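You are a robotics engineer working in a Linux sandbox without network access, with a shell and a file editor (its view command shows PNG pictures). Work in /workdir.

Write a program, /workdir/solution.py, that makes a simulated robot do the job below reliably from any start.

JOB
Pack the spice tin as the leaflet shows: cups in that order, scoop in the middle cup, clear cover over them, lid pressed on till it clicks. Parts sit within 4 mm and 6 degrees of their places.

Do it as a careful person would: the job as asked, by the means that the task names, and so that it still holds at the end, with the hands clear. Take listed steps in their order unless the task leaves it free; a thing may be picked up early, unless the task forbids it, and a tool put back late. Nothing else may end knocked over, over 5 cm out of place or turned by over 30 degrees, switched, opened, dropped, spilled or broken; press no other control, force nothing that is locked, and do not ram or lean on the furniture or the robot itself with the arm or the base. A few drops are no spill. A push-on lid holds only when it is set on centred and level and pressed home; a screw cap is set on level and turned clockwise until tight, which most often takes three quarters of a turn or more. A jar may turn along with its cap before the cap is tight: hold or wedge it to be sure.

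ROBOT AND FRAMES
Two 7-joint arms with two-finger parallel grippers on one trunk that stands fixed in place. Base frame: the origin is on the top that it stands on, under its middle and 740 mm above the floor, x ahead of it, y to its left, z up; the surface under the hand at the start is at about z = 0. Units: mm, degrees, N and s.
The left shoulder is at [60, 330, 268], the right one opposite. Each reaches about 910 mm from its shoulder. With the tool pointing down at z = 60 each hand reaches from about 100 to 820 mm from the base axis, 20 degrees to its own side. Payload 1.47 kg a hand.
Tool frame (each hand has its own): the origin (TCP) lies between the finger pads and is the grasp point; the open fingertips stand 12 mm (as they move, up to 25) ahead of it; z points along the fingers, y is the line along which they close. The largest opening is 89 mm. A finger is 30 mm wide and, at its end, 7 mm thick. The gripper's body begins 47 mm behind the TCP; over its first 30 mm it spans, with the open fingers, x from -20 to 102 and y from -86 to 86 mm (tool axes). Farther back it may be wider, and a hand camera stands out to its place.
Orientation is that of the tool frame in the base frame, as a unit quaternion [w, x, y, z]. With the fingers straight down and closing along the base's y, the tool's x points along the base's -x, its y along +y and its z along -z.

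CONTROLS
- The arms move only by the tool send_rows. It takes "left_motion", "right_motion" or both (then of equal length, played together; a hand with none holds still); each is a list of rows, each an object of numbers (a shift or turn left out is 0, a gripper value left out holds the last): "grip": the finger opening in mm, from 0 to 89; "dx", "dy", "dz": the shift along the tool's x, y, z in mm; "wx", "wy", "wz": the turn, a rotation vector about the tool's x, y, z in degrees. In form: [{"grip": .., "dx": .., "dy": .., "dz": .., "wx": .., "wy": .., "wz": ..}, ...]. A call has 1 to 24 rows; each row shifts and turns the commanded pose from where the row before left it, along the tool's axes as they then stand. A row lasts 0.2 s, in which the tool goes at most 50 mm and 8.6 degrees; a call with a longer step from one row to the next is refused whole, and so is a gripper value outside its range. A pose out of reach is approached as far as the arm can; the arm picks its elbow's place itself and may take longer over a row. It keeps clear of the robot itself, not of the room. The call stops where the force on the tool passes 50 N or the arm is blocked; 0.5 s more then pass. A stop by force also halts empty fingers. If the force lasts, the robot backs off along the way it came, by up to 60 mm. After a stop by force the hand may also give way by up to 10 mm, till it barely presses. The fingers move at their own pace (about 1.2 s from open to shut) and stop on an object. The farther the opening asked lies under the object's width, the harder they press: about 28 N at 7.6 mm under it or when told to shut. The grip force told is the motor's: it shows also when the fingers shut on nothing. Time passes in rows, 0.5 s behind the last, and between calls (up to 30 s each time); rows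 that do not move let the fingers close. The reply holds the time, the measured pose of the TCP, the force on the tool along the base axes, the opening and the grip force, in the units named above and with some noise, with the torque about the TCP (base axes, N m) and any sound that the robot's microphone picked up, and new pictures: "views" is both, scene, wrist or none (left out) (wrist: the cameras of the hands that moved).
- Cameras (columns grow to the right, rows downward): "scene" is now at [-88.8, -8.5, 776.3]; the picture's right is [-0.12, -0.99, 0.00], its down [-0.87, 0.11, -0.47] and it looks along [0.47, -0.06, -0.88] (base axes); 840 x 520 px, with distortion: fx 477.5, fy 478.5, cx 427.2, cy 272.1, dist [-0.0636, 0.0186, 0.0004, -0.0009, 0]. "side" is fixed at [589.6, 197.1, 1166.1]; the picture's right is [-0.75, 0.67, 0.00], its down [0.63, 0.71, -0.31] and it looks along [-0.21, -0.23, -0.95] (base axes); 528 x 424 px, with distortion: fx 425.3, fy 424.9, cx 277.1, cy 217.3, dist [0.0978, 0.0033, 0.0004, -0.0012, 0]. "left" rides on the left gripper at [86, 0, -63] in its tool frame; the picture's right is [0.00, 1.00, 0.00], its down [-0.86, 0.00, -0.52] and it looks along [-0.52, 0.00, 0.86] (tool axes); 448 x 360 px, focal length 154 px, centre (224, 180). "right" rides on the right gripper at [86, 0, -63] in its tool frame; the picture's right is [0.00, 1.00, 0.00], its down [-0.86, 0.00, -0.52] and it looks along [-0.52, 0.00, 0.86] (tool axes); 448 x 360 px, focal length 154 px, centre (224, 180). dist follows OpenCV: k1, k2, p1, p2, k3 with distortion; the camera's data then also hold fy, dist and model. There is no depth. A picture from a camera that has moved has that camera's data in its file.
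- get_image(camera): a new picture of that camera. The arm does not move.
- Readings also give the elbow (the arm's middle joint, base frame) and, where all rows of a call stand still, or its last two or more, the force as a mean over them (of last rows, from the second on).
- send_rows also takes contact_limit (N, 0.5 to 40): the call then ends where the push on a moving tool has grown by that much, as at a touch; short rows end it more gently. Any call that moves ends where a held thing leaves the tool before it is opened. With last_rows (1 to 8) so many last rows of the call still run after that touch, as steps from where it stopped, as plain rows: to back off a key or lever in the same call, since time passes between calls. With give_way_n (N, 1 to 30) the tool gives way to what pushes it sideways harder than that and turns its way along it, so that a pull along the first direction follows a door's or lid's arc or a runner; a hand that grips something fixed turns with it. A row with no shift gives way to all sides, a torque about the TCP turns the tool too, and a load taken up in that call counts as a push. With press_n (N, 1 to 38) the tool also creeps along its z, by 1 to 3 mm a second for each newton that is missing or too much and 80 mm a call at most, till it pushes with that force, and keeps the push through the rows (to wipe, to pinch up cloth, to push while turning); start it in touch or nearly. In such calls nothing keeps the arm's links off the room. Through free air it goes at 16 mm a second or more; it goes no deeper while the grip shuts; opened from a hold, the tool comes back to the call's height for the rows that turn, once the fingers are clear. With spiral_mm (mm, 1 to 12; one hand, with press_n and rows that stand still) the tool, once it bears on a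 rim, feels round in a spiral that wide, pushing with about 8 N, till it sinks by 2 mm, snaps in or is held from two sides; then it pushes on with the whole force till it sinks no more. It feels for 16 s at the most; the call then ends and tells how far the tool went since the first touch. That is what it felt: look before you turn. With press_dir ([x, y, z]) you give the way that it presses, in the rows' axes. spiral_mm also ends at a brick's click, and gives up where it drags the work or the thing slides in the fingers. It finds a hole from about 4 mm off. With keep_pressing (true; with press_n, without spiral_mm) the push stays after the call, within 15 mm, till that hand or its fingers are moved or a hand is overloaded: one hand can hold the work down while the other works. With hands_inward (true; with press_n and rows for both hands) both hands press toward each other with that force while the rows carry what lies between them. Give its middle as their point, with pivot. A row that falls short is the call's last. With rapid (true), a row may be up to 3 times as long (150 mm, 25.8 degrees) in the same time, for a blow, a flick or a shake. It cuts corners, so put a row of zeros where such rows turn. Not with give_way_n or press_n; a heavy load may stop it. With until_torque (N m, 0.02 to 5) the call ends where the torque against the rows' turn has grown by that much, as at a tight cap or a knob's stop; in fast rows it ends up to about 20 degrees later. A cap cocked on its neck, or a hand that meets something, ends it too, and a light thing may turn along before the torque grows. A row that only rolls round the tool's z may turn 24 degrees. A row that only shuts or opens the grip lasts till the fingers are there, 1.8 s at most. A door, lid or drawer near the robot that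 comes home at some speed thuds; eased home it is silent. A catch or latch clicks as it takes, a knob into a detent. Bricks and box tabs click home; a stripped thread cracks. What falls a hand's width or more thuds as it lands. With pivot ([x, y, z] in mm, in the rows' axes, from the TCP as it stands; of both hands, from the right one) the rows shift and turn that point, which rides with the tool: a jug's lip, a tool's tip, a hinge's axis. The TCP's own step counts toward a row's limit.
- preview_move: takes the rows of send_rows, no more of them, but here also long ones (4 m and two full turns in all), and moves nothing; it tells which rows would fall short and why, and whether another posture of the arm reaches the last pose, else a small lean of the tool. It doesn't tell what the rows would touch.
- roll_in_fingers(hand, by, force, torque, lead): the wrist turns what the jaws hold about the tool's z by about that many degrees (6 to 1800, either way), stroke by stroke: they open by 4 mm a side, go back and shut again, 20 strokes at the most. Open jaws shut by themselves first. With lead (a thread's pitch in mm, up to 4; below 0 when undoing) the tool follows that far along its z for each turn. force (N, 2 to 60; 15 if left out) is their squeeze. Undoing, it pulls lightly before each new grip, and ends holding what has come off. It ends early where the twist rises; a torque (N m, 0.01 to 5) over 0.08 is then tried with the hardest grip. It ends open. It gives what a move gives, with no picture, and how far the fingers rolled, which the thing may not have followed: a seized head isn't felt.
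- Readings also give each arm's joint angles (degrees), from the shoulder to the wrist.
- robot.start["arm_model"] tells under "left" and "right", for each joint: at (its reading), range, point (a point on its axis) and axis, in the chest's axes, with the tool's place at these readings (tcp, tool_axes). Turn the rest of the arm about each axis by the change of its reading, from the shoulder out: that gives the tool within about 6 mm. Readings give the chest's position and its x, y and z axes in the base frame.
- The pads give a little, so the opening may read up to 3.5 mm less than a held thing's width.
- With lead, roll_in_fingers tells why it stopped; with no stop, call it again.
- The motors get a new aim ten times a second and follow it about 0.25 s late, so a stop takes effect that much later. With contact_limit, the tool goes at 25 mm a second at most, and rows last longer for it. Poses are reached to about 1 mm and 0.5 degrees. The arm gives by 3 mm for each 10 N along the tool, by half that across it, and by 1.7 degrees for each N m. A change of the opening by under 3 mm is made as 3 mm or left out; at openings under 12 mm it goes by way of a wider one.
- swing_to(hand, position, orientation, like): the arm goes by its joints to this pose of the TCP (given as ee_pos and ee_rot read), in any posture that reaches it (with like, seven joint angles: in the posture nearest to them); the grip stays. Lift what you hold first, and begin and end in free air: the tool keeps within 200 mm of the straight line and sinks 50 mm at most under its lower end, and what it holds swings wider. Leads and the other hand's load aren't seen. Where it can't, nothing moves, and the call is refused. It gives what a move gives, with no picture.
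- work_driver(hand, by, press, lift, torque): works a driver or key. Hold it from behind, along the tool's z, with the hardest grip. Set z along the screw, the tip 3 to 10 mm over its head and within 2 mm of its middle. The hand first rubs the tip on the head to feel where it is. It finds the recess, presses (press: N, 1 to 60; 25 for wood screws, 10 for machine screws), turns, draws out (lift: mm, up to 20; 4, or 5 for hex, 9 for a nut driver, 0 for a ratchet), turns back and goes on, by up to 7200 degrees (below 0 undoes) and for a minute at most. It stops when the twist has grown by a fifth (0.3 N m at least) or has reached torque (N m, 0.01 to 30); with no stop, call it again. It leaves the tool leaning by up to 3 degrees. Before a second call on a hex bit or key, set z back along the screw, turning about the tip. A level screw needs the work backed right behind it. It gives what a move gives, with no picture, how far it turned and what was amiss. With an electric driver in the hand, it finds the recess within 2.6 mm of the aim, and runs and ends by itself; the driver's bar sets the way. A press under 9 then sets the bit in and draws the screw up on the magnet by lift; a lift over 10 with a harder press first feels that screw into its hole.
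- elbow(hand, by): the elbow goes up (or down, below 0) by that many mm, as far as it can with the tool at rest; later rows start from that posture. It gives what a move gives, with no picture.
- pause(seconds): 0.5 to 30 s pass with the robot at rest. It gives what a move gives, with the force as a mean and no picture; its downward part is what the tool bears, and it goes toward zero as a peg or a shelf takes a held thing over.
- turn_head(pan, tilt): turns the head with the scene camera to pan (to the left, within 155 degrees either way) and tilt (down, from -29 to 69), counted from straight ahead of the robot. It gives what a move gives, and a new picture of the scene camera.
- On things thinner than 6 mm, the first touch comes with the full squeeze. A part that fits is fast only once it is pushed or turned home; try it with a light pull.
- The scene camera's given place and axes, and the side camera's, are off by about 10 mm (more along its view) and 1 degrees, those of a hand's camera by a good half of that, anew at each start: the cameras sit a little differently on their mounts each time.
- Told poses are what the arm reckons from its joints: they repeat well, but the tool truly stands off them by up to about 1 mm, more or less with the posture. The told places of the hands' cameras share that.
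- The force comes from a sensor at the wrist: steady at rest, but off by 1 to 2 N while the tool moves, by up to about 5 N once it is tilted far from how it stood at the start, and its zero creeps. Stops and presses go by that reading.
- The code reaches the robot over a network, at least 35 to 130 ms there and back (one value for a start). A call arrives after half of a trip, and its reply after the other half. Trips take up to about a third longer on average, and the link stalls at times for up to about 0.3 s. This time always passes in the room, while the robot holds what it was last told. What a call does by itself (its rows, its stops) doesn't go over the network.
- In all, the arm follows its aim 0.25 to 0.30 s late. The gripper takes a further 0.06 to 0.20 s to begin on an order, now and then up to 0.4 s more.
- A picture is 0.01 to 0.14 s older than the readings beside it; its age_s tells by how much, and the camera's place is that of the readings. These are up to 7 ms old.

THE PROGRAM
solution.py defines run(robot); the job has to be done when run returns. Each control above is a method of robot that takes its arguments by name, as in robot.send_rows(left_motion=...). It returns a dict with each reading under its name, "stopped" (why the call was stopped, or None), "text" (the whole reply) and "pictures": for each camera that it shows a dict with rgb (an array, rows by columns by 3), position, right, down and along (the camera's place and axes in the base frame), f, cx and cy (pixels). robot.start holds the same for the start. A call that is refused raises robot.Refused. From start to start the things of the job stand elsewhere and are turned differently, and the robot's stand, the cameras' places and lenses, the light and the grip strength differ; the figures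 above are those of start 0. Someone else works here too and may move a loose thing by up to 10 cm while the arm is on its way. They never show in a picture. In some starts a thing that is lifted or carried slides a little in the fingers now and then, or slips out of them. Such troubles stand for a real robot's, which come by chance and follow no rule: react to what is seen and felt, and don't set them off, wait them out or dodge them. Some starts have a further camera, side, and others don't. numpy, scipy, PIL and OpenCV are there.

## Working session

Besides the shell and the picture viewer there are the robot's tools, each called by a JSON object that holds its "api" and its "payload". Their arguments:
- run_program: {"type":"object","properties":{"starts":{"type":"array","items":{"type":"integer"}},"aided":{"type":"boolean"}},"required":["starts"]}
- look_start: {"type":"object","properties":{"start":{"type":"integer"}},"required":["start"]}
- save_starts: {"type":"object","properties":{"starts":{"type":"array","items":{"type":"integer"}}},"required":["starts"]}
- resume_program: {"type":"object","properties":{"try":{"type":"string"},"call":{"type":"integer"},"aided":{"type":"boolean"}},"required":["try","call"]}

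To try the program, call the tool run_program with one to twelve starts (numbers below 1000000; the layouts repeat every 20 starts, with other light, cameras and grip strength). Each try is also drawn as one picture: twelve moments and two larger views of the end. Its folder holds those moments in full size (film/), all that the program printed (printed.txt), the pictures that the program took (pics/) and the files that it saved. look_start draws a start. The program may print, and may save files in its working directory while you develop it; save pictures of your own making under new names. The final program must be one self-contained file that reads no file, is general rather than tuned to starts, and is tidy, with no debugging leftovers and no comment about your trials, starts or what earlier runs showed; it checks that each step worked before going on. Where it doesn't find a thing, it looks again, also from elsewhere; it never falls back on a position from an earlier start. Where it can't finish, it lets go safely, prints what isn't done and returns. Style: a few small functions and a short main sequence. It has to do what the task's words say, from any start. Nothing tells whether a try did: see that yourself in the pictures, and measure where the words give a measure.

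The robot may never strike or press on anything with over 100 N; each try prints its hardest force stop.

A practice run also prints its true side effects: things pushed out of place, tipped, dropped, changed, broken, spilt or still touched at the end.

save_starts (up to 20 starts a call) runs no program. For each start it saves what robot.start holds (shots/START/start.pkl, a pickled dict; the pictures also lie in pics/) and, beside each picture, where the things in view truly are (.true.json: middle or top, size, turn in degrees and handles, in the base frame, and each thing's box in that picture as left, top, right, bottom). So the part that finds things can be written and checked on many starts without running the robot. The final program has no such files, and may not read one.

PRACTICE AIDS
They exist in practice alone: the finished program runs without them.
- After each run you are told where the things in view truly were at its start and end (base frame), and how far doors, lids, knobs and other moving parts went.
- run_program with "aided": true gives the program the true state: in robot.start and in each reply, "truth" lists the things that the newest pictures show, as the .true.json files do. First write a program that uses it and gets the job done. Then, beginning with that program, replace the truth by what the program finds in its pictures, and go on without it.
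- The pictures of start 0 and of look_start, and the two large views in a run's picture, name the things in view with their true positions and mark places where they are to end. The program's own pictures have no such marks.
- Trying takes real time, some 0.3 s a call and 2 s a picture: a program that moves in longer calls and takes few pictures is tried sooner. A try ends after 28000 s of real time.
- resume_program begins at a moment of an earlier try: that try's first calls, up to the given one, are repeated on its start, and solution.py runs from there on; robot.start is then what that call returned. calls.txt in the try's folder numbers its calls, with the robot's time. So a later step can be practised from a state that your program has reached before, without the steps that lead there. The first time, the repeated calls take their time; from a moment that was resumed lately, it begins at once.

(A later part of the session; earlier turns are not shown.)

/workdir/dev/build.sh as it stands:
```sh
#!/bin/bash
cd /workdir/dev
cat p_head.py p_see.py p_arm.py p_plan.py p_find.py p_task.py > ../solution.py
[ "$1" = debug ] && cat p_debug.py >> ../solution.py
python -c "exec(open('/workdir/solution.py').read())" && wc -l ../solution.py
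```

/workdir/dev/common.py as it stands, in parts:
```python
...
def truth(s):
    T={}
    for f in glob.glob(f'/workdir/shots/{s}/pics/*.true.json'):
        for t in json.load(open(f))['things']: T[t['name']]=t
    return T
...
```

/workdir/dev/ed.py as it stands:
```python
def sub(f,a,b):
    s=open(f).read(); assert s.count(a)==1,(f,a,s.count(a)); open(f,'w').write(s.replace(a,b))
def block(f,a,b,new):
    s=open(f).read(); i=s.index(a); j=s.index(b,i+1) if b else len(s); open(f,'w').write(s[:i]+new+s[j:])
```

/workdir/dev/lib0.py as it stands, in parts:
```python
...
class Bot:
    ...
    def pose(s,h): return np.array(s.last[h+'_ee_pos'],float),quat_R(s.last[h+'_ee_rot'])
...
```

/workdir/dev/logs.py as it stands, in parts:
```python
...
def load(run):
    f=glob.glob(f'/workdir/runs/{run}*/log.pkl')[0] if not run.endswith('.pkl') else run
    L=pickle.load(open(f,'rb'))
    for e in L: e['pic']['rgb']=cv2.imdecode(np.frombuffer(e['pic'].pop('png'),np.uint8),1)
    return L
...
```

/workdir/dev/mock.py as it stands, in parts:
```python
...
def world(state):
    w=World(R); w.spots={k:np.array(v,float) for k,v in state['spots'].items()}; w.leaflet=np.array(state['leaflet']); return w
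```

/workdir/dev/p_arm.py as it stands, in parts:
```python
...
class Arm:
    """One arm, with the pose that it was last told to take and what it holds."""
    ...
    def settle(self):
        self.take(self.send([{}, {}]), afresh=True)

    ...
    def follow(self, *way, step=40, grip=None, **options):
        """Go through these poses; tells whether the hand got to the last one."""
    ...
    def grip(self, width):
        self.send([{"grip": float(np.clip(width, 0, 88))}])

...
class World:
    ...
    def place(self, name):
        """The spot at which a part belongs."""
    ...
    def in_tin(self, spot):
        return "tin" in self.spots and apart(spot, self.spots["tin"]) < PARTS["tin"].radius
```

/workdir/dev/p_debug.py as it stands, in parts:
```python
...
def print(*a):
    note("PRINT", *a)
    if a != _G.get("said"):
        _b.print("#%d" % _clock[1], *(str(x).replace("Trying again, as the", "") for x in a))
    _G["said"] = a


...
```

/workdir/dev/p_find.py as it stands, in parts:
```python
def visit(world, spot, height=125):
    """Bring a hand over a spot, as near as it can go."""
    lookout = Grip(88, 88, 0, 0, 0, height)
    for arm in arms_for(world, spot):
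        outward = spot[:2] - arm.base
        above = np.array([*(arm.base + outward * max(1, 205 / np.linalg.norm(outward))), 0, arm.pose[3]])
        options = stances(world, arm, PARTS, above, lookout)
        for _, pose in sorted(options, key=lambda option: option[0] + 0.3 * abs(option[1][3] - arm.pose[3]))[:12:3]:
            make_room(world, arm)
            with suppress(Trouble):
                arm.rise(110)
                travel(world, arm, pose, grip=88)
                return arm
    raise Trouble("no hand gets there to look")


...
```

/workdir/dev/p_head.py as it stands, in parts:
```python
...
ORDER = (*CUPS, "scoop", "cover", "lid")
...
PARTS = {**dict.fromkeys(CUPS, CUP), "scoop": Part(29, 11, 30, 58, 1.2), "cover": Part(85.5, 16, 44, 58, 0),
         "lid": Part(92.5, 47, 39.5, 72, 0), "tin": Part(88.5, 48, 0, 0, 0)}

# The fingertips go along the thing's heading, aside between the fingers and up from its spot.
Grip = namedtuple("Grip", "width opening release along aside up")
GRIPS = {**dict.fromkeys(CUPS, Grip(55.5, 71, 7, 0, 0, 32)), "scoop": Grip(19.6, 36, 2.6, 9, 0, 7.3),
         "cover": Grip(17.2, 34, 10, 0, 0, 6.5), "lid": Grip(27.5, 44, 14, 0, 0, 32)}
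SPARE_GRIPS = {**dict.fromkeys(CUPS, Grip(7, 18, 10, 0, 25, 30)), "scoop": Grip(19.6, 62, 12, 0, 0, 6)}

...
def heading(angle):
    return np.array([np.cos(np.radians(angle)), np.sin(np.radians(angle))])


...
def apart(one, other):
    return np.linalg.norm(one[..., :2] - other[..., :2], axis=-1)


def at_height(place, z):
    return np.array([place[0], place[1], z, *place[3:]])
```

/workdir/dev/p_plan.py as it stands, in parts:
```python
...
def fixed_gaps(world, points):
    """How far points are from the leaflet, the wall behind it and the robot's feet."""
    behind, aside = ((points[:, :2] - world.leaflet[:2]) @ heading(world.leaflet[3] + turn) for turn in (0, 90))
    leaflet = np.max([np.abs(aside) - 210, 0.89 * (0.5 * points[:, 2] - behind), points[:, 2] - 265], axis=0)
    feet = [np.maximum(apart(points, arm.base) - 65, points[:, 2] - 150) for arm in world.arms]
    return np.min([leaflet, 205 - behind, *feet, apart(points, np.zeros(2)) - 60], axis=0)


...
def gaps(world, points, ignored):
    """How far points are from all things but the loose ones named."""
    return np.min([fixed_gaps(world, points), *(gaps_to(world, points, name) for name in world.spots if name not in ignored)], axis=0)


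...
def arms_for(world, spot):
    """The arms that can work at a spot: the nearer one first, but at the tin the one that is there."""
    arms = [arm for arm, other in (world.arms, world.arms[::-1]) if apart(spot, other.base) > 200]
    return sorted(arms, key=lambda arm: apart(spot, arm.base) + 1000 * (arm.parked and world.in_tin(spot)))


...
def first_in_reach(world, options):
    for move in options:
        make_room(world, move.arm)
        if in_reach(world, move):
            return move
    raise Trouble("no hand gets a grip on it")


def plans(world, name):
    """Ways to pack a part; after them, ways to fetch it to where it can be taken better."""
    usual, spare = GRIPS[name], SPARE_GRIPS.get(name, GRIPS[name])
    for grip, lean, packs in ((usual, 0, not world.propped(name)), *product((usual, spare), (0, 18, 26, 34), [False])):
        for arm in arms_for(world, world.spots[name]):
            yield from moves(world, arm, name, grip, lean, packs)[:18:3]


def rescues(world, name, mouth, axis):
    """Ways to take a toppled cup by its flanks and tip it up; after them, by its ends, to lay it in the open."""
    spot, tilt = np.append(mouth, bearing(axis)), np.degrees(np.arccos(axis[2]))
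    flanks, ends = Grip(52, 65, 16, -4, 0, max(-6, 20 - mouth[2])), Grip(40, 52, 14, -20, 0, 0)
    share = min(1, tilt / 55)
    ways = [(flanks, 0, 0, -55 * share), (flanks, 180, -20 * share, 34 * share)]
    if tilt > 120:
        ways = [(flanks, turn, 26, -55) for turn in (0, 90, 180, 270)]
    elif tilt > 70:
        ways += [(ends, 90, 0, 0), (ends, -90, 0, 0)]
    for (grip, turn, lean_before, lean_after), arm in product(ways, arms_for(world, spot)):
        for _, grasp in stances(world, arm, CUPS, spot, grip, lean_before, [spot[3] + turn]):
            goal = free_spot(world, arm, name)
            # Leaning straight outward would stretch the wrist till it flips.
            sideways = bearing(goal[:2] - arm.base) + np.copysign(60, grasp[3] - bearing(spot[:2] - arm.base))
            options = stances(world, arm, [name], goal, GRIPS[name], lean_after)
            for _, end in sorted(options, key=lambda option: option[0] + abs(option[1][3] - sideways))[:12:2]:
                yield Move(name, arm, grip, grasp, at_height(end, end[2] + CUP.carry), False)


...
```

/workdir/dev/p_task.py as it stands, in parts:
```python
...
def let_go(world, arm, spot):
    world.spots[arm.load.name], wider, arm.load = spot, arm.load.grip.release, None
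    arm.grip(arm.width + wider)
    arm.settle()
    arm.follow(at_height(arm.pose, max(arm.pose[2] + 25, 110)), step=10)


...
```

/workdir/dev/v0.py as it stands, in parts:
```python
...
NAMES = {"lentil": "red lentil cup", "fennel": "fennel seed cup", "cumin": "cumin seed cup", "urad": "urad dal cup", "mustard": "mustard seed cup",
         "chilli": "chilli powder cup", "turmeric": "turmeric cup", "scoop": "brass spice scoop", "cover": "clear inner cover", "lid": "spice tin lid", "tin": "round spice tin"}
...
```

View /workdir/view/a.png

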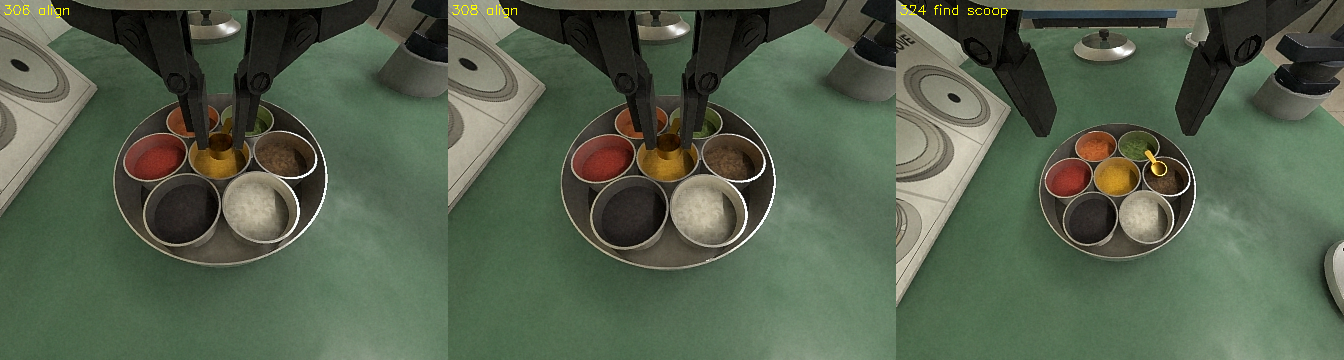

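```bash
cd /workdir/dev; cat > e2.py <<'EOF'
from ed import *
sub('p_find.py','''    for arm in arms_for(world, spot):
        outward = spot[:2] - arm.base
        above = np.array([*(arm.base + outward * max(1, 205 / np.linalg.norm(outward))), 0, arm.pose[3]])
''','''    for short, arm in product((0, 25, 55), arms_for(world, spot)):
        outward = spot[:2] + [np.copysign(short, 300 - spot[0]), 0] - arm.base
        above = np.array([*(arm.base + outward * max(1, 205 / np.linalg.norm(outward))), 0, arm.pose[3]])
''')
sub('p_task.py','''    world.spots[arm.load.name], wider, arm.load = spot, arm.load.grip.release, None
    arm.grip(arm.width + wider)
    arm.settle()
    arm.follow(''','''    world.spots[arm.load.name], steps, arm.load = spot, arm.load.grip.release, None
    for wider in steps:
        arm.grip(arm.width + wider)
        arm.settle()
        arm.follow(at_height(arm.pose, arm.pose[2] + 3.5))
    arm.follow(''')
sub('p_head.py','''# The fingertips go along the thing's heading, aside between the fingers and up from its spot.
''','''# The fingertips go along the thing's heading, aside between the fingers and up from its spot.
# They let go by the steps of release, rising a little after each, as there is more room higher up.
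''')
sub('p_head.py','''Grip(55.5, 71, 7, 0, 0, 32)), "scoop": Grip(19.6, 36, 2.6, 9, 0, 7.3),''','''Grip(55.5, 71, [7], 0, 0, 32)), "scoop": Grip(19.6, 36, [2.6, 3.5, 9], 9, 0, 7.3),''')
sub('p_head.py','''Grip(17.2, 34, 10, 0, 0, 6.5), "lid": Grip(27.5, 44, 14, 0, 0, 32)''','''Grip(17.2, 34, [10], 0, 0, 6.5), "lid": Grip(27.5, 44, [14], 0, 0, 32)''')
sub('p_head.py','''Grip(7, 18, 10, 0, 25, 30)), "scoop": Grip(19.6, 62, 12, 0, 0, 6)''','''Grip(7, 18, [10], 0, 25, 30)), "scoop": Grip(19.6, 62, [12], 0, 0, 6)''')
sub('p_plan.py','Grip(52, 65, 16, -4,','Grip(52, 65, [16], -4,')
sub('p_plan.py','Grip(40, 52, 14, -20','Grip(40, 52, [14], -20')
sub('p_find.py','Grip(88, 88, 0, 0, 0, height)','Grip(88, 88, [], 0, 0, height)')
EOF
python e2.py; ./build.sh; cat common.py | head -40; ls
```

```text
1096 ../solution.py
import json,pickle,glob,numpy as np,cv2
def truth(s):
    T={}
    for f in glob.glob(f'/workdir/shots/{s}/pics/*.true.json'):
        for t in json.load(open(f))['things']: T[t['name']]=t
    return T
def start(s): return pickle.load(open(f'/workdir/shots/{s}/start.pkl','rb'))
build.sh
common.py
cupstat.py
data.py
dstat.py
e1.py
e2.py
ed.py
f1.py
f2.py
fall.py
inject.py
lib0.py
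logs.py
mkres.py
mkscoop.py
mock.py
mont.py
nt.sh
old
p_arm.py
p_debug.py
p_find.py
p_head.py
p_plan.py
p_see.py
p_task.py
s1.py
s10.py
s11.py
s12.py
s13.py
s14.py
s15.py
s16.py
s17.py
s18.py
s19.py
s2.py
s20.py
s21.py
s22.py
s23.py
s24.py
s25.py
s26.py
s27.py
s28.py
s29.py
s3.py
s30.py
s31.py
s32.py
s33.py
s34.py
s35.py
s36.py
s37.py
s38.py
s39.py
s4.py
s5.py
s6.py
s7.py
s8.py
s9.py
t_end.py
t_lid.py
t_slip.py
v0.py
vis.py
x_data.py
x_dr.py
x_drop.py
x_elb.py
x_late.py
x_lid.py
x_reach.py
x_rel.py
x_res.py
x_sc.py
x_scoop.py
x_seat.py
x_topple.py
x_tw.py
x_up.py
```

```bash
cd /workdir/dev; cat mock.py
```

```text
import numpy as np,pickle
exec(''.join(open('/workdir/dev/p_%s.py'%k).read() for k in 'head see arm plan find task'.split()))
np.set_printoptions(suppress=True,precision=1,linewidth=170)
class R: start=pickle.load(open('/workdir/shots/0/start.pkl','rb'))
def world(state):
    w=World(R); w.spots={k:np.array(v,float) for k,v in state['spots'].items()}; w.leaflet=np.array(state['leaflet']); return w
```

```bash
cd /workdir/dev; cat > s40.py <<'EOF'
import sys
from mock import *
import mock, common
from data import NAMES
Arm.can_follow=lambda self,way:True
def go(self,*way,**k): self.pose=way[-1].copy(); self.position=self.pose[:3]; self.parked=False
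Arm.go=go; Arm.lift_elbow=lambda s:None
mock.make_room=lambda w,a:None
rng=np.random.default_rng(int(sys.argv[1])); n=0
for s in range(int(sys.argv[1]),20,2):
    T=common.truth(s)
    lf=T['leaflet']; yaw=lf['yaw']+90
    spots={k:[*T[v]['centre'][:2],0,T[v]['yaw'] if k=='scoop' else 0] for k,v in NAMES.items() if v in T}
    if s==2: spots['chilli']=[142,497,0,0]
    for name in ORDER:
        if name not in spots: print('missing',s,name); continue
        for k in range(8):
            w=world(dict(spots=spots,leaflet=[*(np.array(lf['centre'][:2])-96*heading(yaw)),0,yaw]))
            for o in ORDER[:ORDER.index(name)]:
                if o in w.spots: w.spots[o]=w.place(o); w.packed.add(o)
            for a in w.arms: a.pose=a.rest.copy(); a.position=a.pose[:3]; a.parked=True
            if k:
                w.spots[name][:2]+=rng.uniform(30,100)*heading(rng.uniform(0,360))
                if name=='scoop': w.spots[name][3]=rng.uniform(-180,180)
                if gaps(w,w.spots[name][None,:3]+[0,0,5],[name])[0]<PARTS[name].radius+5 or w.in_tin(w.spots[name]): continue
            n+=1
            try:
                arm=visit(w,w.spots[name]+[*rng.normal(0,8,2),0,0])
                far=apart(arm.pose,w.spots[name])
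                if far>75: print('far look',s,name,w.spots[name],arm.pose)
                m=first_in_reach(w,plans(w,name))
            except Trouble as t: print(s,name,k,w.spots[name],t,'gap',round(gaps(w,w.spots[name][None,:3]+[0,0,5],[name])[0]-PARTS[name].radius),'fixed',round(fixed_gaps(w,w.spots[name][None,:3]+[0,0,5])[0]-PARTS[name].radius),flush=True)
print(n)
EOF
(timeout 550 python s40.py 0 > /tmp/a0 2>&1 &  timeout 550 python s40.py 1 > /tmp/a1 2>&1; wait); cat /tmp/a0 /tmp/a1
```

```text
far look 0 fennel [154. 257.   0.   0.] [230.73 216.53 137.34  75.     0.  ]
far look 0 fennel [176.72 279.51   0.     0.  ] [248.46 249.34 137.34  90.     0.  ]
far look 0 mustard [ 123.82 -420.78    0.      0.  ] [ 177.66 -497.87  137.34  -90.      0.  ]
far look 0 mustard [  80.74 -446.21    0.      0.  ] [  93.82 -532.19  137.34  -90.      0.  ]
far look 0 mustard [ 184.92 -317.89    0.      0.  ] [ 263.42 -304.6   137.34  -90.      0.  ]
far look 2 chilli [157.64 409.8    0.     0.  ] [219.21 459.14 137.34  90.     0.  ]
far look 2 chilli [134.38 426.43   0.     0.  ] [189.97 488.54 137.34  90.     0.  ]
far look 4 urad [172.95 281.15   0.     0.  ] [254.54 265.35 137.34  90.     0.  ]
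far look 4 urad [154.67 276.4    0.     0.  ] [245.8  243.37 137.34  90.     0.  ]
far look 6 lentil [162. 279.   0.   0.] [244.21 240.04 137.34  90.     0.  ]
far look 6 lentil [144.71 252.41   0.     0.  ] [215.34 196.23 137.34  75.     0.  ]
far look 6 scoop [ 156. -255.    0.   64.] [ 210.38 -190.68  137.34  -75.      0.  ]
far look 8 lentil [106.02 421.5    0.     0.  ] [144.43 516.8  137.34  90.     0.  ]
far look 8 lentil [126.59 428.98   0.     0.  ] [173.4  500.78 137.34  90.     0.  ]
far look 8 chilli [ 59. 213.   0.   0.] [ 32.46 126.86 137.34  45.     0.  ]
far look 8 chilli [144.77 260.88   0.     0.  ] [213.87 194.54 137.34  75.     0.  ]
far look 8 chilli [ 24.5  222.19   0.     0.  ] [  4.79 132.58 137.34  60.     0.  ]
far look 10 lentil [ 23. 213.   0.   0.] [-12.08 138.09 137.34  45.     0.  ]
far look 10 lentil [-30.73 236.48   0.     0.  ] [ -3.22 134.99 137.34  60.     0.  ]
far look 10 lentil [ 56.7  212.26   0.     0.  ] [ 51.36 125.18 137.34  30.     0.  ]
far look 10 lentil [ 66.35 217.15   0.     0.  ] [ 65.53 125.07 137.34  30.     0.  ]
far look 10 scoop [ 165. -316.    0.  160.] [ 263.65 -306.55  137.34  -90.      0.  ]
far look 10 scoop [ 188.69 -344.62    0.     77.  ] [ 264.86 -337.53  137.34  -90.      0.  ]
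far look 12 lentil [165.89 302.97   0.     0.  ] [255.49 268.28 137.34  90.     0.  ]
far look 16 lentil [ 59. 226.   0.   0.] [ 50.37 125.23 137.34  30.     0.  ]
far look 16 lentil [  9.74 239.91   0.     0.  ] [ -2.24 134.68 137.34  60.     0.  ]
far look 16 lentil [ 26.38 221.44   0.     0.  ] [ 30.86 127.08 137.34  45.     0.  ]
far look 16 urad [ 77.64 215.27   0.     0.  ] [ 95.19 128.04 137.34  30.     0.  ]
692
far look 1 lentil [130.99 411.49   0.     0.  ] [195.55 483.79 137.34  90.     0.  ]
far look 1 lentil [172.69 386.52   0.     0.  ] [242.5  423.38 137.34  90.     0.  ]
far look 1 fennel [149.52 263.44   0.     0.  ] [224.79 208.06 137.34  75.     0.  ]
far look 3 lentil [158.98 397.44   0.     0.  ] [231.91 441.68 137.34  90.     0.  ]
far look 3 lentil [133.7  422.43   0.     0.  ] [188.51 489.72 137.34  90.     0.  ]
far look 3 lentil [175.08 375.85   0.     0.  ] [252.74 399.82 137.34  90.     0.  ]
far look 5 urad [ 67.84 204.83   0.     0.  ] [ 70.45 125.27 137.34  30.     0.  ]
far look 5 urad [ 46.12 205.78   0.     0.  ] [ 16.55 129.66 137.34  45.     0.  ]
far look 5 urad [108.83 214.94   0.     0.  ] [103.57 129.68 137.34  30.     0.  ]
far look 9 chilli [159.71 363.15   0.     0.  ] [252.34 400.92 137.34  90.     0.  ]
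far look 9 chilli [122.53 442.35   0.     0.  ] [141.65 518.04 137.34  90.     0.  ]
far look 11 urad [ 19.83 219.52   0.     0.  ] [ 11.19 130.9  137.34  60.     0.  ]
far look 11 mustard [ 178.1  -277.57    0.      0.  ] [ 245.67 -243.1   137.34  -90.      0.  ]
far look 13 cumin [ 140.43 -228.67    0.      0.  ] [ 169.07 -156.42  137.34  -60.      0.  ]
far look 13 urad [119. 241.   0.   0.] [183.18 166.13 137.34  60.     0.  ]
far look 13 urad [160.68 274.04   0.     0.  ] [242.18 236.   137.34  90.     0.  ]
far look 13 urad [ 88.99 230.29   0.     0.  ] [106.05 130.24 137.34  45.     0.  ]
far look 13 chilli [185.63 312.02   0.     0.  ] [261.61 292.87 137.34  90.     0.  ]
far look 13 scoop [ 130.1  -232.39    0.    -11.06] [ 182.86 -165.9   137.34  -60.      0.  ]
far look 13 scoop [ 153.49 -249.31    0.   -109.41] [ 206.74 -186.85  137.34  -75.      0.  ]
far look 15 lentil [165. 397.   0.   0.] [234.04 438.33 137.34  90.     0.  ]
far look 17 lentil [184.93 345.26   0.     0.  ] [262.06 364.61 137.34  90.     0.  ]
far look 17 lentil [170.83 318.44   0.     0.  ] [259.18 281.48 137.34  90.     0.  ]
far look 17 lentil [128.84 227.74   0.     0.  ] [153.24 147.43 137.34  45.     0.  ]
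far look 19 urad [175.88 321.98   0.     0.  ] [262.56 298.44 137.34  90.     0.  ]
far look 19 urad [165.42 359.49   0.     0.  ] [254.39 395.1  137.34  90.     0.  ]
683
```

```bash
cd /workdir/dev; ./build.sh debug
```

```text
1241 ../solution.py
```

{"api": "run_program", "payload": {"starts": [102,110,114,115,116,117,118,119,120,122,124,130], "aided": true}}

```text
start 102: the program ran to its end; ended at 613 s after 474 calls; force stops 0; side effects: none; picture: runs/056_start102/film.png
truly, at the start (base frame, mm): round spice tin middle [340.0, 200.0, 24.0], turned -90.0 degrees; turmeric cup middle [477.0, 6.0, 20.0], turned -129.0 degrees; chilli powder cup middle [142.0, 497.0, 20.0], turned 6.0 degrees; mustard seed cup middle [308.0, 58.0, 20.0], turned 173.0 degrees; urad dal cup middle [223.0, 359.0, 20.0], turned -26.0 degrees; cumin seed cup middle [495.0, 153.0, 20.0], turned 86.0 degrees; fennel seed cup middle [388.0, 428.0, 20.0], turned -58.0 degrees; red lentil cup middle [504.0, 497.0, 20.0], turned 1.0 degrees; brass spice scoop middle [378.0, -23.0, 6.0], turned 101.0 degrees; clear inner cover middle [448.0, 675.0, 8.0], turned -160.0 degrees; spice tin lid middle [376.0, -274.0, 24.0], turned -51.0 degrees; leaflet middle [655.0, 217.0, 133.0], turned -91.0 degrees
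truly, at the end (base frame, mm): round spice tin middle [339.0, 199.0, 24.0], turned -90.0 degrees; turmeric cup middle [340.0, 199.0, 24.0], turned -129.0 degrees; chilli powder cup middle [398.0, 199.0, 24.0], turned 5.0 degrees; mustard seed cup middle [367.0, 248.0, 24.0], turned 166.0 degrees; urad dal cup middle [310.0, 248.0, 24.0], turned -26.0 degrees; cumin seed cup middle [283.0, 199.0, 24.0], turned 54.0 degrees; fennel seed cup middle [312.0, 150.0, 24.0], turned -59.0 degrees; red lentil cup middle [369.0, 150.0, 24.0], turned 1.0 degrees; brass spice scoop middle [339.0, 200.0, 36.0], turned -91.0 degrees; clear inner cover middle [339.0, 199.0, 52.0], turned -158.0 degrees; spice tin lid middle [339.0, 199.0, 63.0], turned -51.0 degrees
#306  scoop has left the fingers.
#328  fingers have missed the scoop.
#474 GOOD len 1.5, fen 1.9, cum 1.5, ura 0.8, mus 1.1, chi 1.5, tur 1.0, sco 1.0 -1deg, cov 0.0, lid 0.0 turn 0
END t 612 cpu 17.8

start 110: the program ran to its end; ended at 600 s after 483 calls; force stops 0; side effects: none; picture: runs/056_start110/film.png
truly, at the start (base frame, mm): round spice tin middle [324.0, -58.0, 24.0], turned -82.0 degrees; turmeric cup middle [133.0, -131.0, 20.0], turned -154.0 degrees; chilli powder cup middle [147.0, -34.0, 20.0], turned 49.0 degrees; mustard seed cup middle [273.0, -307.0, 20.0], turned 43.0 degrees; urad dal cup middle [85.0, 83.0, 20.0], turned -4.0 degrees; cumin seed cup middle [407.0, -260.0, 20.0], turned 173.0 degrees; fennel seed cup middle [237.0, 180.0, 20.0], turned 48.0 degrees; red lentil cup middle [23.0, 213.0, 20.0], turned 49.0 degrees; brass spice scoop middle [165.0, -316.0, 6.0], turned 160.0 degrees; clear inner cover middle [342.0, 384.0, 8.0], turned -129.0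 degrees; spice tin lid middle [407.0, -525.0, 24.0], turned -140.0 degrees; leaflet middle [573.0, -63.0, 133.0], turned -93.0 degrees
truly, at the end (base frame, mm): round spice tin middle [299.0, -122.0, 24.0], turned -83.0 degrees; turmeric cup middle [299.0, -123.0, 24.0], turned -153.0 degrees; chilli powder cup middle [356.0, -123.0, 24.0], turned 107.0 degrees; mustard seed cup middle [327.0, -73.0, 24.0], turned 30.0 degrees; urad dal cup middle [271.0, -74.0, 24.0], turned -80.0 degrees; cumin seed cup middle [242.0, -122.0, 24.0], turned -142.0 degrees; fennel seed cup middle [271.0, -172.0, 24.0], turned 49.0 degrees; red lentil cup middle [327.0, -173.0, 24.0], turned 49.0 degrees; brass spice scoop middle [300.0, -125.0, 36.0], turned -88.0 degrees; clear inner cover middle [300.0, -123.0, 52.0], turned -128.0 degrees; spice tin lid middle [299.0, -122.0, 63.0], turned -140.0 degrees
nudged [-1.4  1.6] -2
#483 GOOD len 1.4, fen 0.8, cum 0.5, ura 1.9, mus 1.1, chi 1.1, tur 1.0, sco 3.2 +2deg, cov 1.4, lid 0.0 turn 0
END t 600 cpu 25.7

start 114: the program ran to its end; ended at 666 s after 532 calls; force stops 0; side effects: none; picture: runs/056_start114/film.png
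truly, at the start (base frame, mm): round spice tin middle [353.0, -220.0, 24.0], turned -88.0 degrees; turmeric cup middle [411.0, -383.0, 20.0], turned 25.0 degrees; chilli powder cup middle [468.0, -17.0, 20.0], turned -97.0 degrees; mustard seed cup middle [299.0, -406.0, 20.0], turned -177.0 degrees; urad dal cup middle [183.0, -80.0, 20.0], turned 140.0 degrees; cumin seed cup middle [141.0, -174.0, 20.0], turned 1.0 degrees; fennel seed cup middle [343.0, -42.0, 20.0], turned -153.0 degrees; red lentil cup middle [345.0, 139.0, 20.0], turned -43.0 degrees; brass spice scoop middle [267.0, -565.0, 6.0], turned 180.0 degrees; clear inner cover middle [197.0, 149.0, 8.0], turned -177.0 degrees; spice tin lid middle [483.0, -641.0, 24.0], turned -60.0 degrees; leaflet middle [636.0, -121.0, 133.0], turned -85.0 degrees
truly, at the end (base frame, mm): round spice tin middle [351.0, -221.0, 24.0], turned -88.0 degrees; turmeric cup middle [352.0, -222.0, 24.0], turned 23.0 degrees; chilli powder cup middle [408.0, -220.0, 24.0], turned -67.0 degrees; mustard seed cup middle [378.0, -173.0, 24.0], turned -174.0 degrees; urad dal cup middle [321.0, -172.0, 24.0], turned 122.0 degrees; cumin seed cup middle [294.0, -222.0, 24.0], turned 45.0 degrees; fennel seed cup middle [323.0, -272.0, 24.0], turned -155.0 degrees; red lentil cup middle [380.0, -271.0, 24.0], turned -42.0 degrees; brass spice scoop middle [349.0, -224.0, 36.0], turned -92.0 degrees; clear inner cover middle [351.0, -220.0, 52.0], turned -176.0 degrees; spice tin lid middle [351.0, -221.0, 63.0], turned -60.0 degrees
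#314  right hand did not get through.
nudged [3.  3.1] 6
nudged [0.8 2. ] 1
nudged [2.1 1.4] 2
nudged [1.7 2.1] 4
nudged [1.9 0.4] 1
#532 GOOD len 0.3, fen 1.4, cum 1.1, ura 1.5, mus 2.5, chi 1.1, tur 1.4, sco 3.6 -2deg, cov 1.0, lid 0.0 turn 0
END t 666 cpu 21.2

start 115: the program ran to its end; ended at 743 s after 565 calls; force stops 0; side effects: none; picture: runs/056_start115/film.png
truly, at the start (base frame, mm): round spice tin middle [243.0, 150.0, 24.0], turned 6.0 degrees; turmeric cup middle [473.0, -67.0, 20.0], turned -3.0 degrees; chilli powder cup middle [332.0, 302.0, 20.0], turned -2.0 degrees; mustard seed cup middle [191.0, -20.0, 20.0], turned -8.0 degrees; urad dal cup middle [409.0, 178.0, 20.0], turned 11.0 degrees; cumin seed cup middle [369.0, -61.0, 20.0], turned 87.0 degrees; fennel seed cup middle [448.0, 65.0, 20.0], turned -133.0 degrees; red lentil cup middle [165.0, 397.0, 20.0], turned 65.0 degrees; brass spice scoop middle [250.0, -190.0, 6.0], turned 19.0 degrees; clear inner cover middle [485.0, 630.0, 8.0], turned -30.0 degrees; spice tin lid middle [422.0, -222.0, 24.0], turned -79.0 degrees; leaflet middle [638.0, 189.0, 133.0], turned -86.0 degrees
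truly, at the end (base frame, mm): round spice tin middle [242.0, 148.0, 24.0], turned 6.0 degrees; turmeric cup middle [242.0, 148.0, 24.0], turned -16.0 degrees; chilli powder cup middle [299.0, 149.0, 24.0], turned -61.0 degrees; mustard seed cup middle [270.0, 199.0, 24.0], turned -14.0 degrees; urad dal cup middle [213.0, 196.0, 24.0], turned 13.0 degrees; cumin seed cup middle [185.0, 148.0, 24.0], turned 89.0 degrees; fennel seed cup middle [212.0, 98.0, 24.0], turned 119.0 degrees; red lentil cup middle [270.0, 99.0, 24.0], turned 68.0 degrees; brass spice scoop middle [242.0, 146.0, 36.0], turned -92.0 degrees; clear inner cover middle [241.0, 149.0, 52.0], turned -23.0 degrees; spice tin lid middle [242.0, 148.0, 63.0], turned -79.0 degrees
#121  fennel has left the fingers.
nudged [-0.9  1.3] -14
#401  right hand did not get through.
nudged [1.8 2.9] -3
nudged [2.6 2.6] -3
#516  lid has left the fingers.
#565 GOOD len 1.1, fen 1.3, cum 0.5, ura 1.8, mus 1.4, chi 1.1, tur 0.0, sco 2.0 -2deg, cov 1.4, lid 0.0 turn 0
END t 743 cpu 21.8

start 116: the program ran to its end; ended at 1499 s after 1449 calls; force stops 0; side effects: none; picture: runs/056_start116/film.png
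truly, at the start (base frame, mm): round spice tin middle [341.0, 0.0, 24.0], turned -90.0 degrees; turmeric cup middle [83.0, -84.0, 20.0], turned 62.0 degrees; chilli powder cup middle [273.0, 200.0, 20.0], turned -20.0 degrees; mustard seed cup middle [369.0, -199.0, 20.0], turned -125.0 degrees; urad dal cup middle [159.0, 171.0, 20.0], turned -146.0 degrees; cumin seed cup middle [200.0, -108.0, 20.0], turned -172.0 degrees; fennel seed cup middle [409.0, 144.0, 20.0], turned 20.0 degrees; red lentil cup middle [59.0, 226.0, 20.0], turned 96.0 degrees; brass spice scoop middle [299.0, -300.0, 6.0], turned 116.0 degrees; clear inner cover middle [323.0, 485.0, 8.0], turned -22.0 degrees; spice tin lid middle [321.0, -454.0, 24.0], turned -74.0 degrees; leaflet middle [585.0, 61.0, 133.0], turned -86.0 degrees
truly, at the end (base frame, mm): round spice tin middle [341.0, 0.0, 24.0], turned -90.0 degrees; turmeric cup middle [342.0, 0.0, 24.0], turned 62.0 degrees; chilli powder cup middle [399.0, 0.0, 24.0], turned -52.0 degrees; mustard seed cup middle [370.0, 51.0, 24.0], turned -124.0 degrees; urad dal cup middle [313.0, 51.0, 24.0], turned -145.0 degrees; cumin seed cup middle [285.0, 1.0, 24.0], turned -173.0 degrees; fennel seed cup middle [313.0, -49.0, 24.0], turned 27.0 degrees; red lentil cup middle [371.0, -52.0, 24.0], turned 95.0 degrees; brass spice scoop middle [299.0, -231.0, 8.0], turned 119.0 degrees; clear inner cover middle [323.0, 485.0, 8.0], turned -22.0 degrees; spice tin lid middle [321.0, -454.0, 24.0], turned -74.0 degrees
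#94  lentil has left the fingers.
#175  fennel has left the fingers.
#373  chilli has left the fingers.
#468  scoop has left the fingers.
#576  scoop is nowhere to be seen.
#1443 Giving up, as the scoop does not get to its place. Not packed: scoop, cover, lid.
#1449 BAD len 2.5, fen 1.1, cum 1.8, ura 1.4, mus 1.2, chi 0.5, tur 1.0, sco 234.8 z-36 -151deg, cov 485.3 z-44, lid 454.4 z-40 turn 0
END t 1499 cpu 53.4

start 117: the program ran to its end; ended at 603 s after 433 calls; force stops 0; side effects: none; picture: runs/056_start117/film.png
truly, at the start (base frame, mm): round spice tin middle [340.0, 0.0, 24.0], turned -90.0 degrees; turmeric cup middle [287.0, -173.0, 20.0], turned 85.0 degrees; chilli powder cup middle [127.0, 132.0, 20.0], turned 92.0 degrees; mustard seed cup middle [481.0, -151.0, 20.0], turned -113.0 degrees; urad dal cup middle [460.0, 195.0, 20.0], turned 21.0 degrees; cumin seed cup middle [481.0, 33.0, 20.0], turned 76.0 degrees; fennel seed cup middle [120.0, -19.0, 20.0], turned -59.0 degrees; red lentil cup middle [200.0, 285.0, 20.0], turned -92.0 degrees; brass spice scoop middle [465.0, -74.0, 6.0], turned 69.0 degrees; clear inner cover middle [428.0, 372.0, 8.0], turned -168.0 degrees; spice tin lid middle [333.0, -402.0, 24.0], turned 159.0 degrees; leaflet middle [645.0, 10.0, 133.0], turned -91.0 degrees
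truly, at the end (base frame, mm): round spice tin middle [337.0, -3.0, 24.0], turned -90.0 degrees; turmeric cup middle [338.0, -4.0, 24.0], turned 88.0 degrees; chilli powder cup middle [395.0, -2.0, 24.0], turned 93.0 degrees; mustard seed cup middle [365.0, 48.0, 24.0], turned -114.0 degrees; urad dal cup middle [308.0, 47.0, 24.0], turned 19.0 degrees; cumin seed cup middle [279.0, -3.0, 24.0], turned 49.0 degrees; fennel seed cup middle [309.0, -52.0, 24.0], turned -29.0 degrees; red lentil cup middle [367.0, -53.0, 24.0], turned -91.0 degrees; brass spice scoop middle [337.0, -2.0, 36.0], turned -89.0 degrees; clear inner cover middle [337.0, -2.0, 52.0], turned -166.0 degrees; spice tin lid middle [337.0, -3.0, 63.0], turned 160.0 degrees
#433 GOOD len 1.3, fen 1.1, cum 0.5, ura 0.3, mus 1.4, chi 1.1, tur 1.4, sco 1.0 +1deg, cov 1.0, lid 0.0 turn 0
END t 603 cpu 17.8

start 118: the program ran to its end; ended at 600 s after 428 calls; force stops 0; side effects: none; picture: runs/056_start118/film.png
truly, at the start (base frame, mm): round spice tin middle [321.0, -21.0, 24.0], turned -79.0 degrees; turmeric cup middle [150.0, -103.0, 20.0], turned 154.0 degrees; chilli powder cup middle [166.0, 62.0, 20.0], turned 27.0 degrees; mustard seed cup middle [291.0, -218.0, 20.0], turned 61.0 degrees; urad dal cup middle [481.0, 125.0, 20.0], turned -21.0 degrees; cumin seed cup middle [416.0, -197.0, 20.0], turned 73.0 degrees; fennel seed cup middle [364.0, 181.0, 20.0], turned -83.0 degrees; red lentil cup middle [216.0, 204.0, 20.0], turned 21.0 degrees; brass spice scoop middle [505.0, 48.0, 6.0], turned -58.0 degrees; clear inner cover middle [334.0, 452.0, 8.0], turned -179.0 degrees; spice tin lid middle [371.0, -439.0, 24.0], turned -92.0 degrees;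 leaflet middle [639.0, -15.0, 133.0], turned -89.0 degrees
truly, at the end (base frame, mm): round spice tin middle [316.0, -27.0, 24.0], turned -79.0 degrees; turmeric cup middle [317.0, -28.0, 24.0], turned 154.0 degrees; chilli powder cup middle [372.0, -27.0, 24.0], turned 25.0 degrees; mustard seed cup middle [343.0, 25.0, 24.0], turned 60.0 degrees; urad dal cup middle [287.0, 21.0, 24.0], turned -20.0 degrees; cumin seed cup middle [258.0, -28.0, 24.0], turned 76.0 degrees; fennel seed cup middle [288.0, -76.0, 24.0], turned -83.0 degrees; red lentil cup middle [345.0, -76.0, 24.0], turned 22.0 degrees; brass spice scoop middle [316.0, -27.0, 36.0], turned -91.0 degrees; clear inner cover middle [317.0, -28.0, 52.0], turned -178.0 degrees; spice tin lid middle [316.0, -27.0, 63.0], turned -91.0 degrees
#428 GOOD len 0.8, fen 1.1, cum 1.1, ura 1.8, mus 2.8, chi 1.5, tur 1.4, sco 0.0 -1deg, cov 1.4, lid 0.0 turn 0
END t 600 cpu 17.1

start 119: the program ran to its end; ended at 648 s after 472 calls; force stops 0; side effects: none; picture: runs/056_start119/film.png
truly, at the start (base frame, mm): round spice tin middle [334.0, 197.0, 24.0], turned -2.0 degrees; turmeric cup middle [129.0, 38.0, 20.0], turned 107.0 degrees; chilli powder cup middle [282.0, 336.0, 20.0], turned 89.0 degrees; mustard seed cup middle [334.0, -65.0, 20.0], turned -30.0 degrees; urad dal cup middle [205.0, 351.0, 20.0], turned 94.0 degrees; cumin seed cup middle [168.0, 226.0, 20.0], turned -90.0 degrees; fennel seed cup middle [144.0, 508.0, 20.0], turned -55.0 degrees; red lentil cup middle [409.0, 359.0, 20.0], turned -116.0 degrees; brass spice scoop middle [205.0, -166.0, 6.0], turned 1.0 degrees; clear inner cover middle [443.0, 609.0, 8.0], turned -29.0 degrees; spice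 tin lid middle [614.0, -117.0, 24.0], turned -30.0 degrees; leaflet middle [620.0, 242.0, 133.0], turned -95.0 degrees
truly, at the end (base frame, mm): round spice tin middle [333.0, 195.0, 24.0], turned -2.0 degrees; turmeric cup middle [333.0, 196.0, 24.0], turned 111.0 degrees; chilli powder cup middle [390.0, 194.0, 24.0], turned 1.0 degrees; mustard seed cup middle [361.0, 246.0, 24.0], turned -30.0 degrees; urad dal cup middle [305.0, 245.0, 24.0], turned 95.0 degrees; cumin seed cup middle [276.0, 196.0, 24.0], turned -90.0 degrees; fennel seed cup middle [304.0, 146.0, 24.0], turned -56.0 degrees; red lentil cup middle [362.0, 146.0, 24.0], turned -116.0 degrees; brass spice scoop middle [333.0, 194.0, 36.0], turned -88.0 degrees; clear inner cover middle [333.0, 195.0, 52.0], turned -28.0 degrees; spice tin lid middle [333.0, 195.0, 63.0], turned -30.0 degrees
nudged [0.7 2.4] 2
#472 GOOD len 0.8, fen 0.8, cum 1.1, ura 0.8, mus 1.4, chi 1.1, tur 1.0, sco 1.0 +2deg, cov 0.0, lid 0.0 turn 0
END t 648 cpu 15.4

start 120: the program ran to its end; ended at 660 s after 492 calls; force stops 0; side effects: none; picture: runs/056_start120/film.png
truly, at the start (base frame, mm): round spice tin middle [366.0, -75.0, 24.0], turned -102.0 degrees; turmeric cup middle [183.0, -229.0, 20.0], turned -16.0 degrees; chilli powder cup middle [129.0, -114.0, 20.0], turned -146.0 degrees; mustard seed cup middle [171.0, -409.0, 20.0], turned 69.0 degrees; urad dal cup middle [343.0, 134.0, 20.0], turned 117.0 degrees; cumin seed cup middle [322.0, -301.0, 20.0], turned -79.0 degrees; fennel seed cup middle [154.0, 257.0, 20.0], turned 45.0 degrees; red lentil cup middle [432.0, 103.0, 20.0], turned -178.0 degrees; brass spice scoop middle [555.0, -297.0, 6.0], turned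 -157.0 degrees; clear inner cover middle [483.0, 371.0, 8.0], turned -44.0 degrees; spice tin lid middle [432.0, -475.0, 24.0], turned -20.0 degrees; leaflet middle [623.0, -42.0, 133.0], turned -81.0 degrees
truly, at the end (base frame, mm): round spice tin middle [361.0, -77.0, 24.0], turned -102.0 degrees; turmeric cup middle [362.0, -77.0, 24.0], turned -12.0 degrees; chilli powder cup middle [418.0, -77.0, 24.0], turned -146.0 degrees; mustard seed cup middle [389.0, -28.0, 24.0], turned 69.0 degrees; urad dal cup middle [333.0, -26.0, 24.0], turned 119.0 degrees; cumin seed cup middle [305.0, -78.0, 24.0], turned -77.0 degrees; fennel seed cup middle [332.0, -127.0, 24.0], turned 45.0 degrees; red lentil cup middle [391.0, -128.0, 24.0], turned -177.0 degrees; brass spice scoop middle [362.0, -74.0, 36.0], turned -88.0 degrees; clear inner cover middle [361.0, -77.0, 52.0], turned -43.0 degrees; spice tin lid middle [361.0, -77.0, 63.0], turned -19.0 degrees
#159  cumin has left the fingers.
#492 GOOD len 1.7, fen 0.3, cum 1.8, ura 1.4, mus 1.1, chi 0.5, tur 1.0, sco 3.2 +2deg, cov 0.0, lid 0.0 turn 0
END t 660 cpu 18.6

start 122: the program ran to its end; ended at 1465 s after 1279 calls; force stops 0; side effects: none; picture: runs/056_start122/film.png
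truly, at the start (base frame, mm): round spice tin middle [340.0, 200.0, 24.0], turned -90.0 degrees; turmeric cup middle [477.0, 6.0, 20.0], turned -129.0 degrees; chilli powder cup middle [142.0, 497.0, 20.0], turned 6.0 degrees; mustard seed cup middle [308.0, 58.0, 20.0], turned 173.0 degrees; urad dal cup middle [222.0, 359.0, 20.0], turned -26.0 degrees; cumin seed cup middle [495.0, 154.0, 20.0], turned 86.0 degrees; fennel seed cup middle [388.0, 428.0, 20.0], turned -58.0 degrees; red lentil cup middle [504.0, 497.0, 20.0], turned 1.0 degrees; brass spice scoop middle [378.0, -23.0, 6.0], turned 101.0 degrees; clear inner cover middle [447.0, 675.0, 8.0], turned -160.0 degrees; spice tin lid middle [376.0, -274.0, 24.0], turned -51.0 degrees; leaflet middle [655.0, 217.0, 133.0], turned -91.0 degrees
truly, at the end (base frame, mm): round spice tin middle [340.0, 200.0, 24.0], turned -90.0 degrees; turmeric cup middle [477.0, 6.0, 20.0], turned -129.0 degrees; chilli powder cup middle [142.0, 497.0, 20.0], turned 6.0 degrees; mustard seed cup middle [308.0, 58.0, 20.0], turned 173.0 degrees; urad dal cup middle [252.0, 276.0, 26.0], turned 123.0 degrees; cumin seed cup middle [283.0, 199.0, 24.0], turned 54.0 degrees; fennel seed cup middle [312.0, 151.0, 24.0], turned -59.0 degrees; red lentil cup middle [368.0, 151.0, 24.0], turned -12.0 degrees; brass spice scoop middle [378.0, -23.0, 6.0], turned 101.0 degrees; clear inner cover middle [447.0, 675.0, 8.0], turned -160.0 degrees; spice tin lid middle [376.0, -274.0, 24.0], turned -51.0 degrees
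#65  lentil is no longer there.
#177  urad has left the fingers.
#236 Trying again, as no hand gets a grip on it.
#339  urad is nowhere to be seen.
#366 Trying again, as no hand gets a grip on it.
#484  urad is nowhere to be seen.
#510 Trying again, as no hand gets a grip on it.
#612  urad is nowhere to be seen.
#638 Trying again, as no hand gets a grip on it.
#750  urad is nowhere to be seen.
#777 Trying again, as no hand gets a grip on it.
#879  urad is nowhere to be seen.
#906 Trying again, as no hand gets a grip on it.
#980  urad is nowhere to be seen.
#1001 Trying again, as no hand gets a grip on it.
#1103  urad is nowhere to be seen.
#1130 Trying again, as no hand gets a grip on it.
#1242  urad is nowhere to be seen.
#1269 Trying again, as no hand gets a grip on it.
#1272 Giving up, as the urad does not get to its place. Not packed: urad, mustard, chilli, turmeric, scoop, cover, lid.
#1279 BAD len 1.1, fen 1.1, cum 1.1, ura 64.8 z-9, mus 201.2 z-4, chi 391.8 z-4, tur 237.5 z-4, sco 226.2 z-30 -169deg, cov 486.9 z-44, lid 475.4 z-40 turn 0
END t 1465 cpu 77.9

start 124: the program ran to its end; ended at 586 s after 444 calls; force stops 0; side effects: none; picture: runs/056_start124/film.png
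truly, at the start (base frame, mm): round spice tin middle [215.0, 41.0, 24.0], turned -92.0 degrees; turmeric cup middle [451.0, -85.0, 20.0], turned 52.0 degrees; chilli powder cup middle [432.0, 328.0, 20.0], turned 159.0 degrees; mustard seed cup middle [228.0, -125.0, 20.0], turned 37.0 degrees; urad dal cup middle [199.0, 252.0, 20.0], turned -21.0 degrees; cumin seed cup middle [395.0, 117.0, 20.0], turned -154.0 degrees; fennel seed cup middle [327.0, 227.0, 20.0], turned 3.0 degrees; red lentil cup middle [366.0, 20.0, 20.0], turned -128.0 degrees; brass spice scoop middle [379.0, -82.0, 6.0], turned 116.0 degrees; clear inner cover middle [239.0, 496.0, 8.0], turned -165.0 degrees; spice tin lid middle [493.0, -368.0, 24.0], turned -154.0 degrees; leaflet middle [627.0, 134.0, 133.0], turned -83.0 degrees
truly, at the end (base frame, mm): round spice tin middle [212.0, 38.0, 24.0], turned -91.0 degrees; turmeric cup middle [213.0, 37.0, 24.0], turned 55.0 degrees; chilli powder cup middle [269.0, 39.0, 24.0], turned 101.0 degrees; mustard seed cup middle [241.0, 88.0, 24.0], turned 34.0 degrees; urad dal cup middle [183.0, 86.0, 24.0], turned -22.0 degrees; cumin seed cup middle [156.0, 37.0, 24.0], turned -103.0 degrees; fennel seed cup middle [183.0, -11.0, 24.0], turned 5.0 degrees; red lentil cup middle [241.0, -13.0, 24.0], turned -143.0 degrees; brass spice scoop middle [213.0, 38.0, 36.0], turned -89.0 degrees; clear inner cover middle [213.0, 39.0, 52.0], turned -163.0 degrees; spice tin lid middle [212.0, 38.0, 63.0], turned -153.0 degrees
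#122  cumin has been moved.
#444 GOOD len 1.2, fen 0.8, cum 1.8, ura 1.8, mus 0.3, chi 1.1, tur 1.4, sco 1.0 +1deg, cov 1.4, lid 0.0 turn 0
END t 586 cpu 19.0

start 130: the program ran to its end; ended at 593 s after 453 calls; force stops 0; side effects: none; picture: runs/056_start130/film.png
truly, at the start (base frame, mm): round spice tin middle [324.0, -58.0, 24.0], turned -82.0 degrees; turmeric cup middle [133.0, -131.0, 20.0], turned -154.0 degrees; chilli powder cup middle [147.0, -34.0, 20.0], turned 49.0 degrees; mustard seed cup middle [273.0, -307.0, 20.0], turned 43.0 degrees; urad dal cup middle [85.0, 83.0, 20.0], turned -4.0 degrees; cumin seed cup middle [407.0, -260.0, 20.0], turned 173.0 degrees; fennel seed cup middle [237.0, 180.0, 20.0], turned 48.0 degrees; red lentil cup middle [23.0, 213.0, 20.0], turned 49.0 degrees; brass spice scoop middle [165.0, -316.0, 6.0], turned 160.0 degrees; clear inner cover middle [342.0, 384.0, 8.0], turned -129.0 degrees; spice tin lid middle [407.0, -525.0, 24.0], turned -140.0 degrees; leaflet middle [573.0, -63.0, 133.0], turned -93.0 degrees
truly, at the end (base frame, mm): round spice tin middle [321.0, -60.0, 24.0], turned -82.0 degrees; turmeric cup middle [320.0, -60.0, 24.0], turned -155.0 degrees; chilli powder cup middle [377.0, -60.0, 24.0], turned 107.0 degrees; mustard seed cup middle [348.0, -11.0, 24.0], turned 35.0 degrees; urad dal cup middle [293.0, -10.0, 24.0], turned -80.0 degrees; cumin seed cup middle [265.0, -61.0, 24.0], turned -141.0 degrees; fennel seed cup middle [293.0, -109.0, 24.0], turned 49.0 degrees; red lentil cup middle [351.0, -110.0, 24.0], turned 49.0 degrees; brass spice scoop middle [321.0, -60.0, 36.0], turned -87.0 degrees; clear inner cover middle [323.0,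 -60.0, 52.0], turned -128.0 degrees; spice tin lid middle [321.0, -60.0, 63.0], turned -140.0 degrees
#453 GOOD len 1.3, fen 1.1, cum 1.8, ura 0.8, mus 1.9, chi 1.5, tur 1.0, sco 0.0 +3deg, cov 2.0, lid 0.0 turn 0
END t 593 cpu 23.0
```

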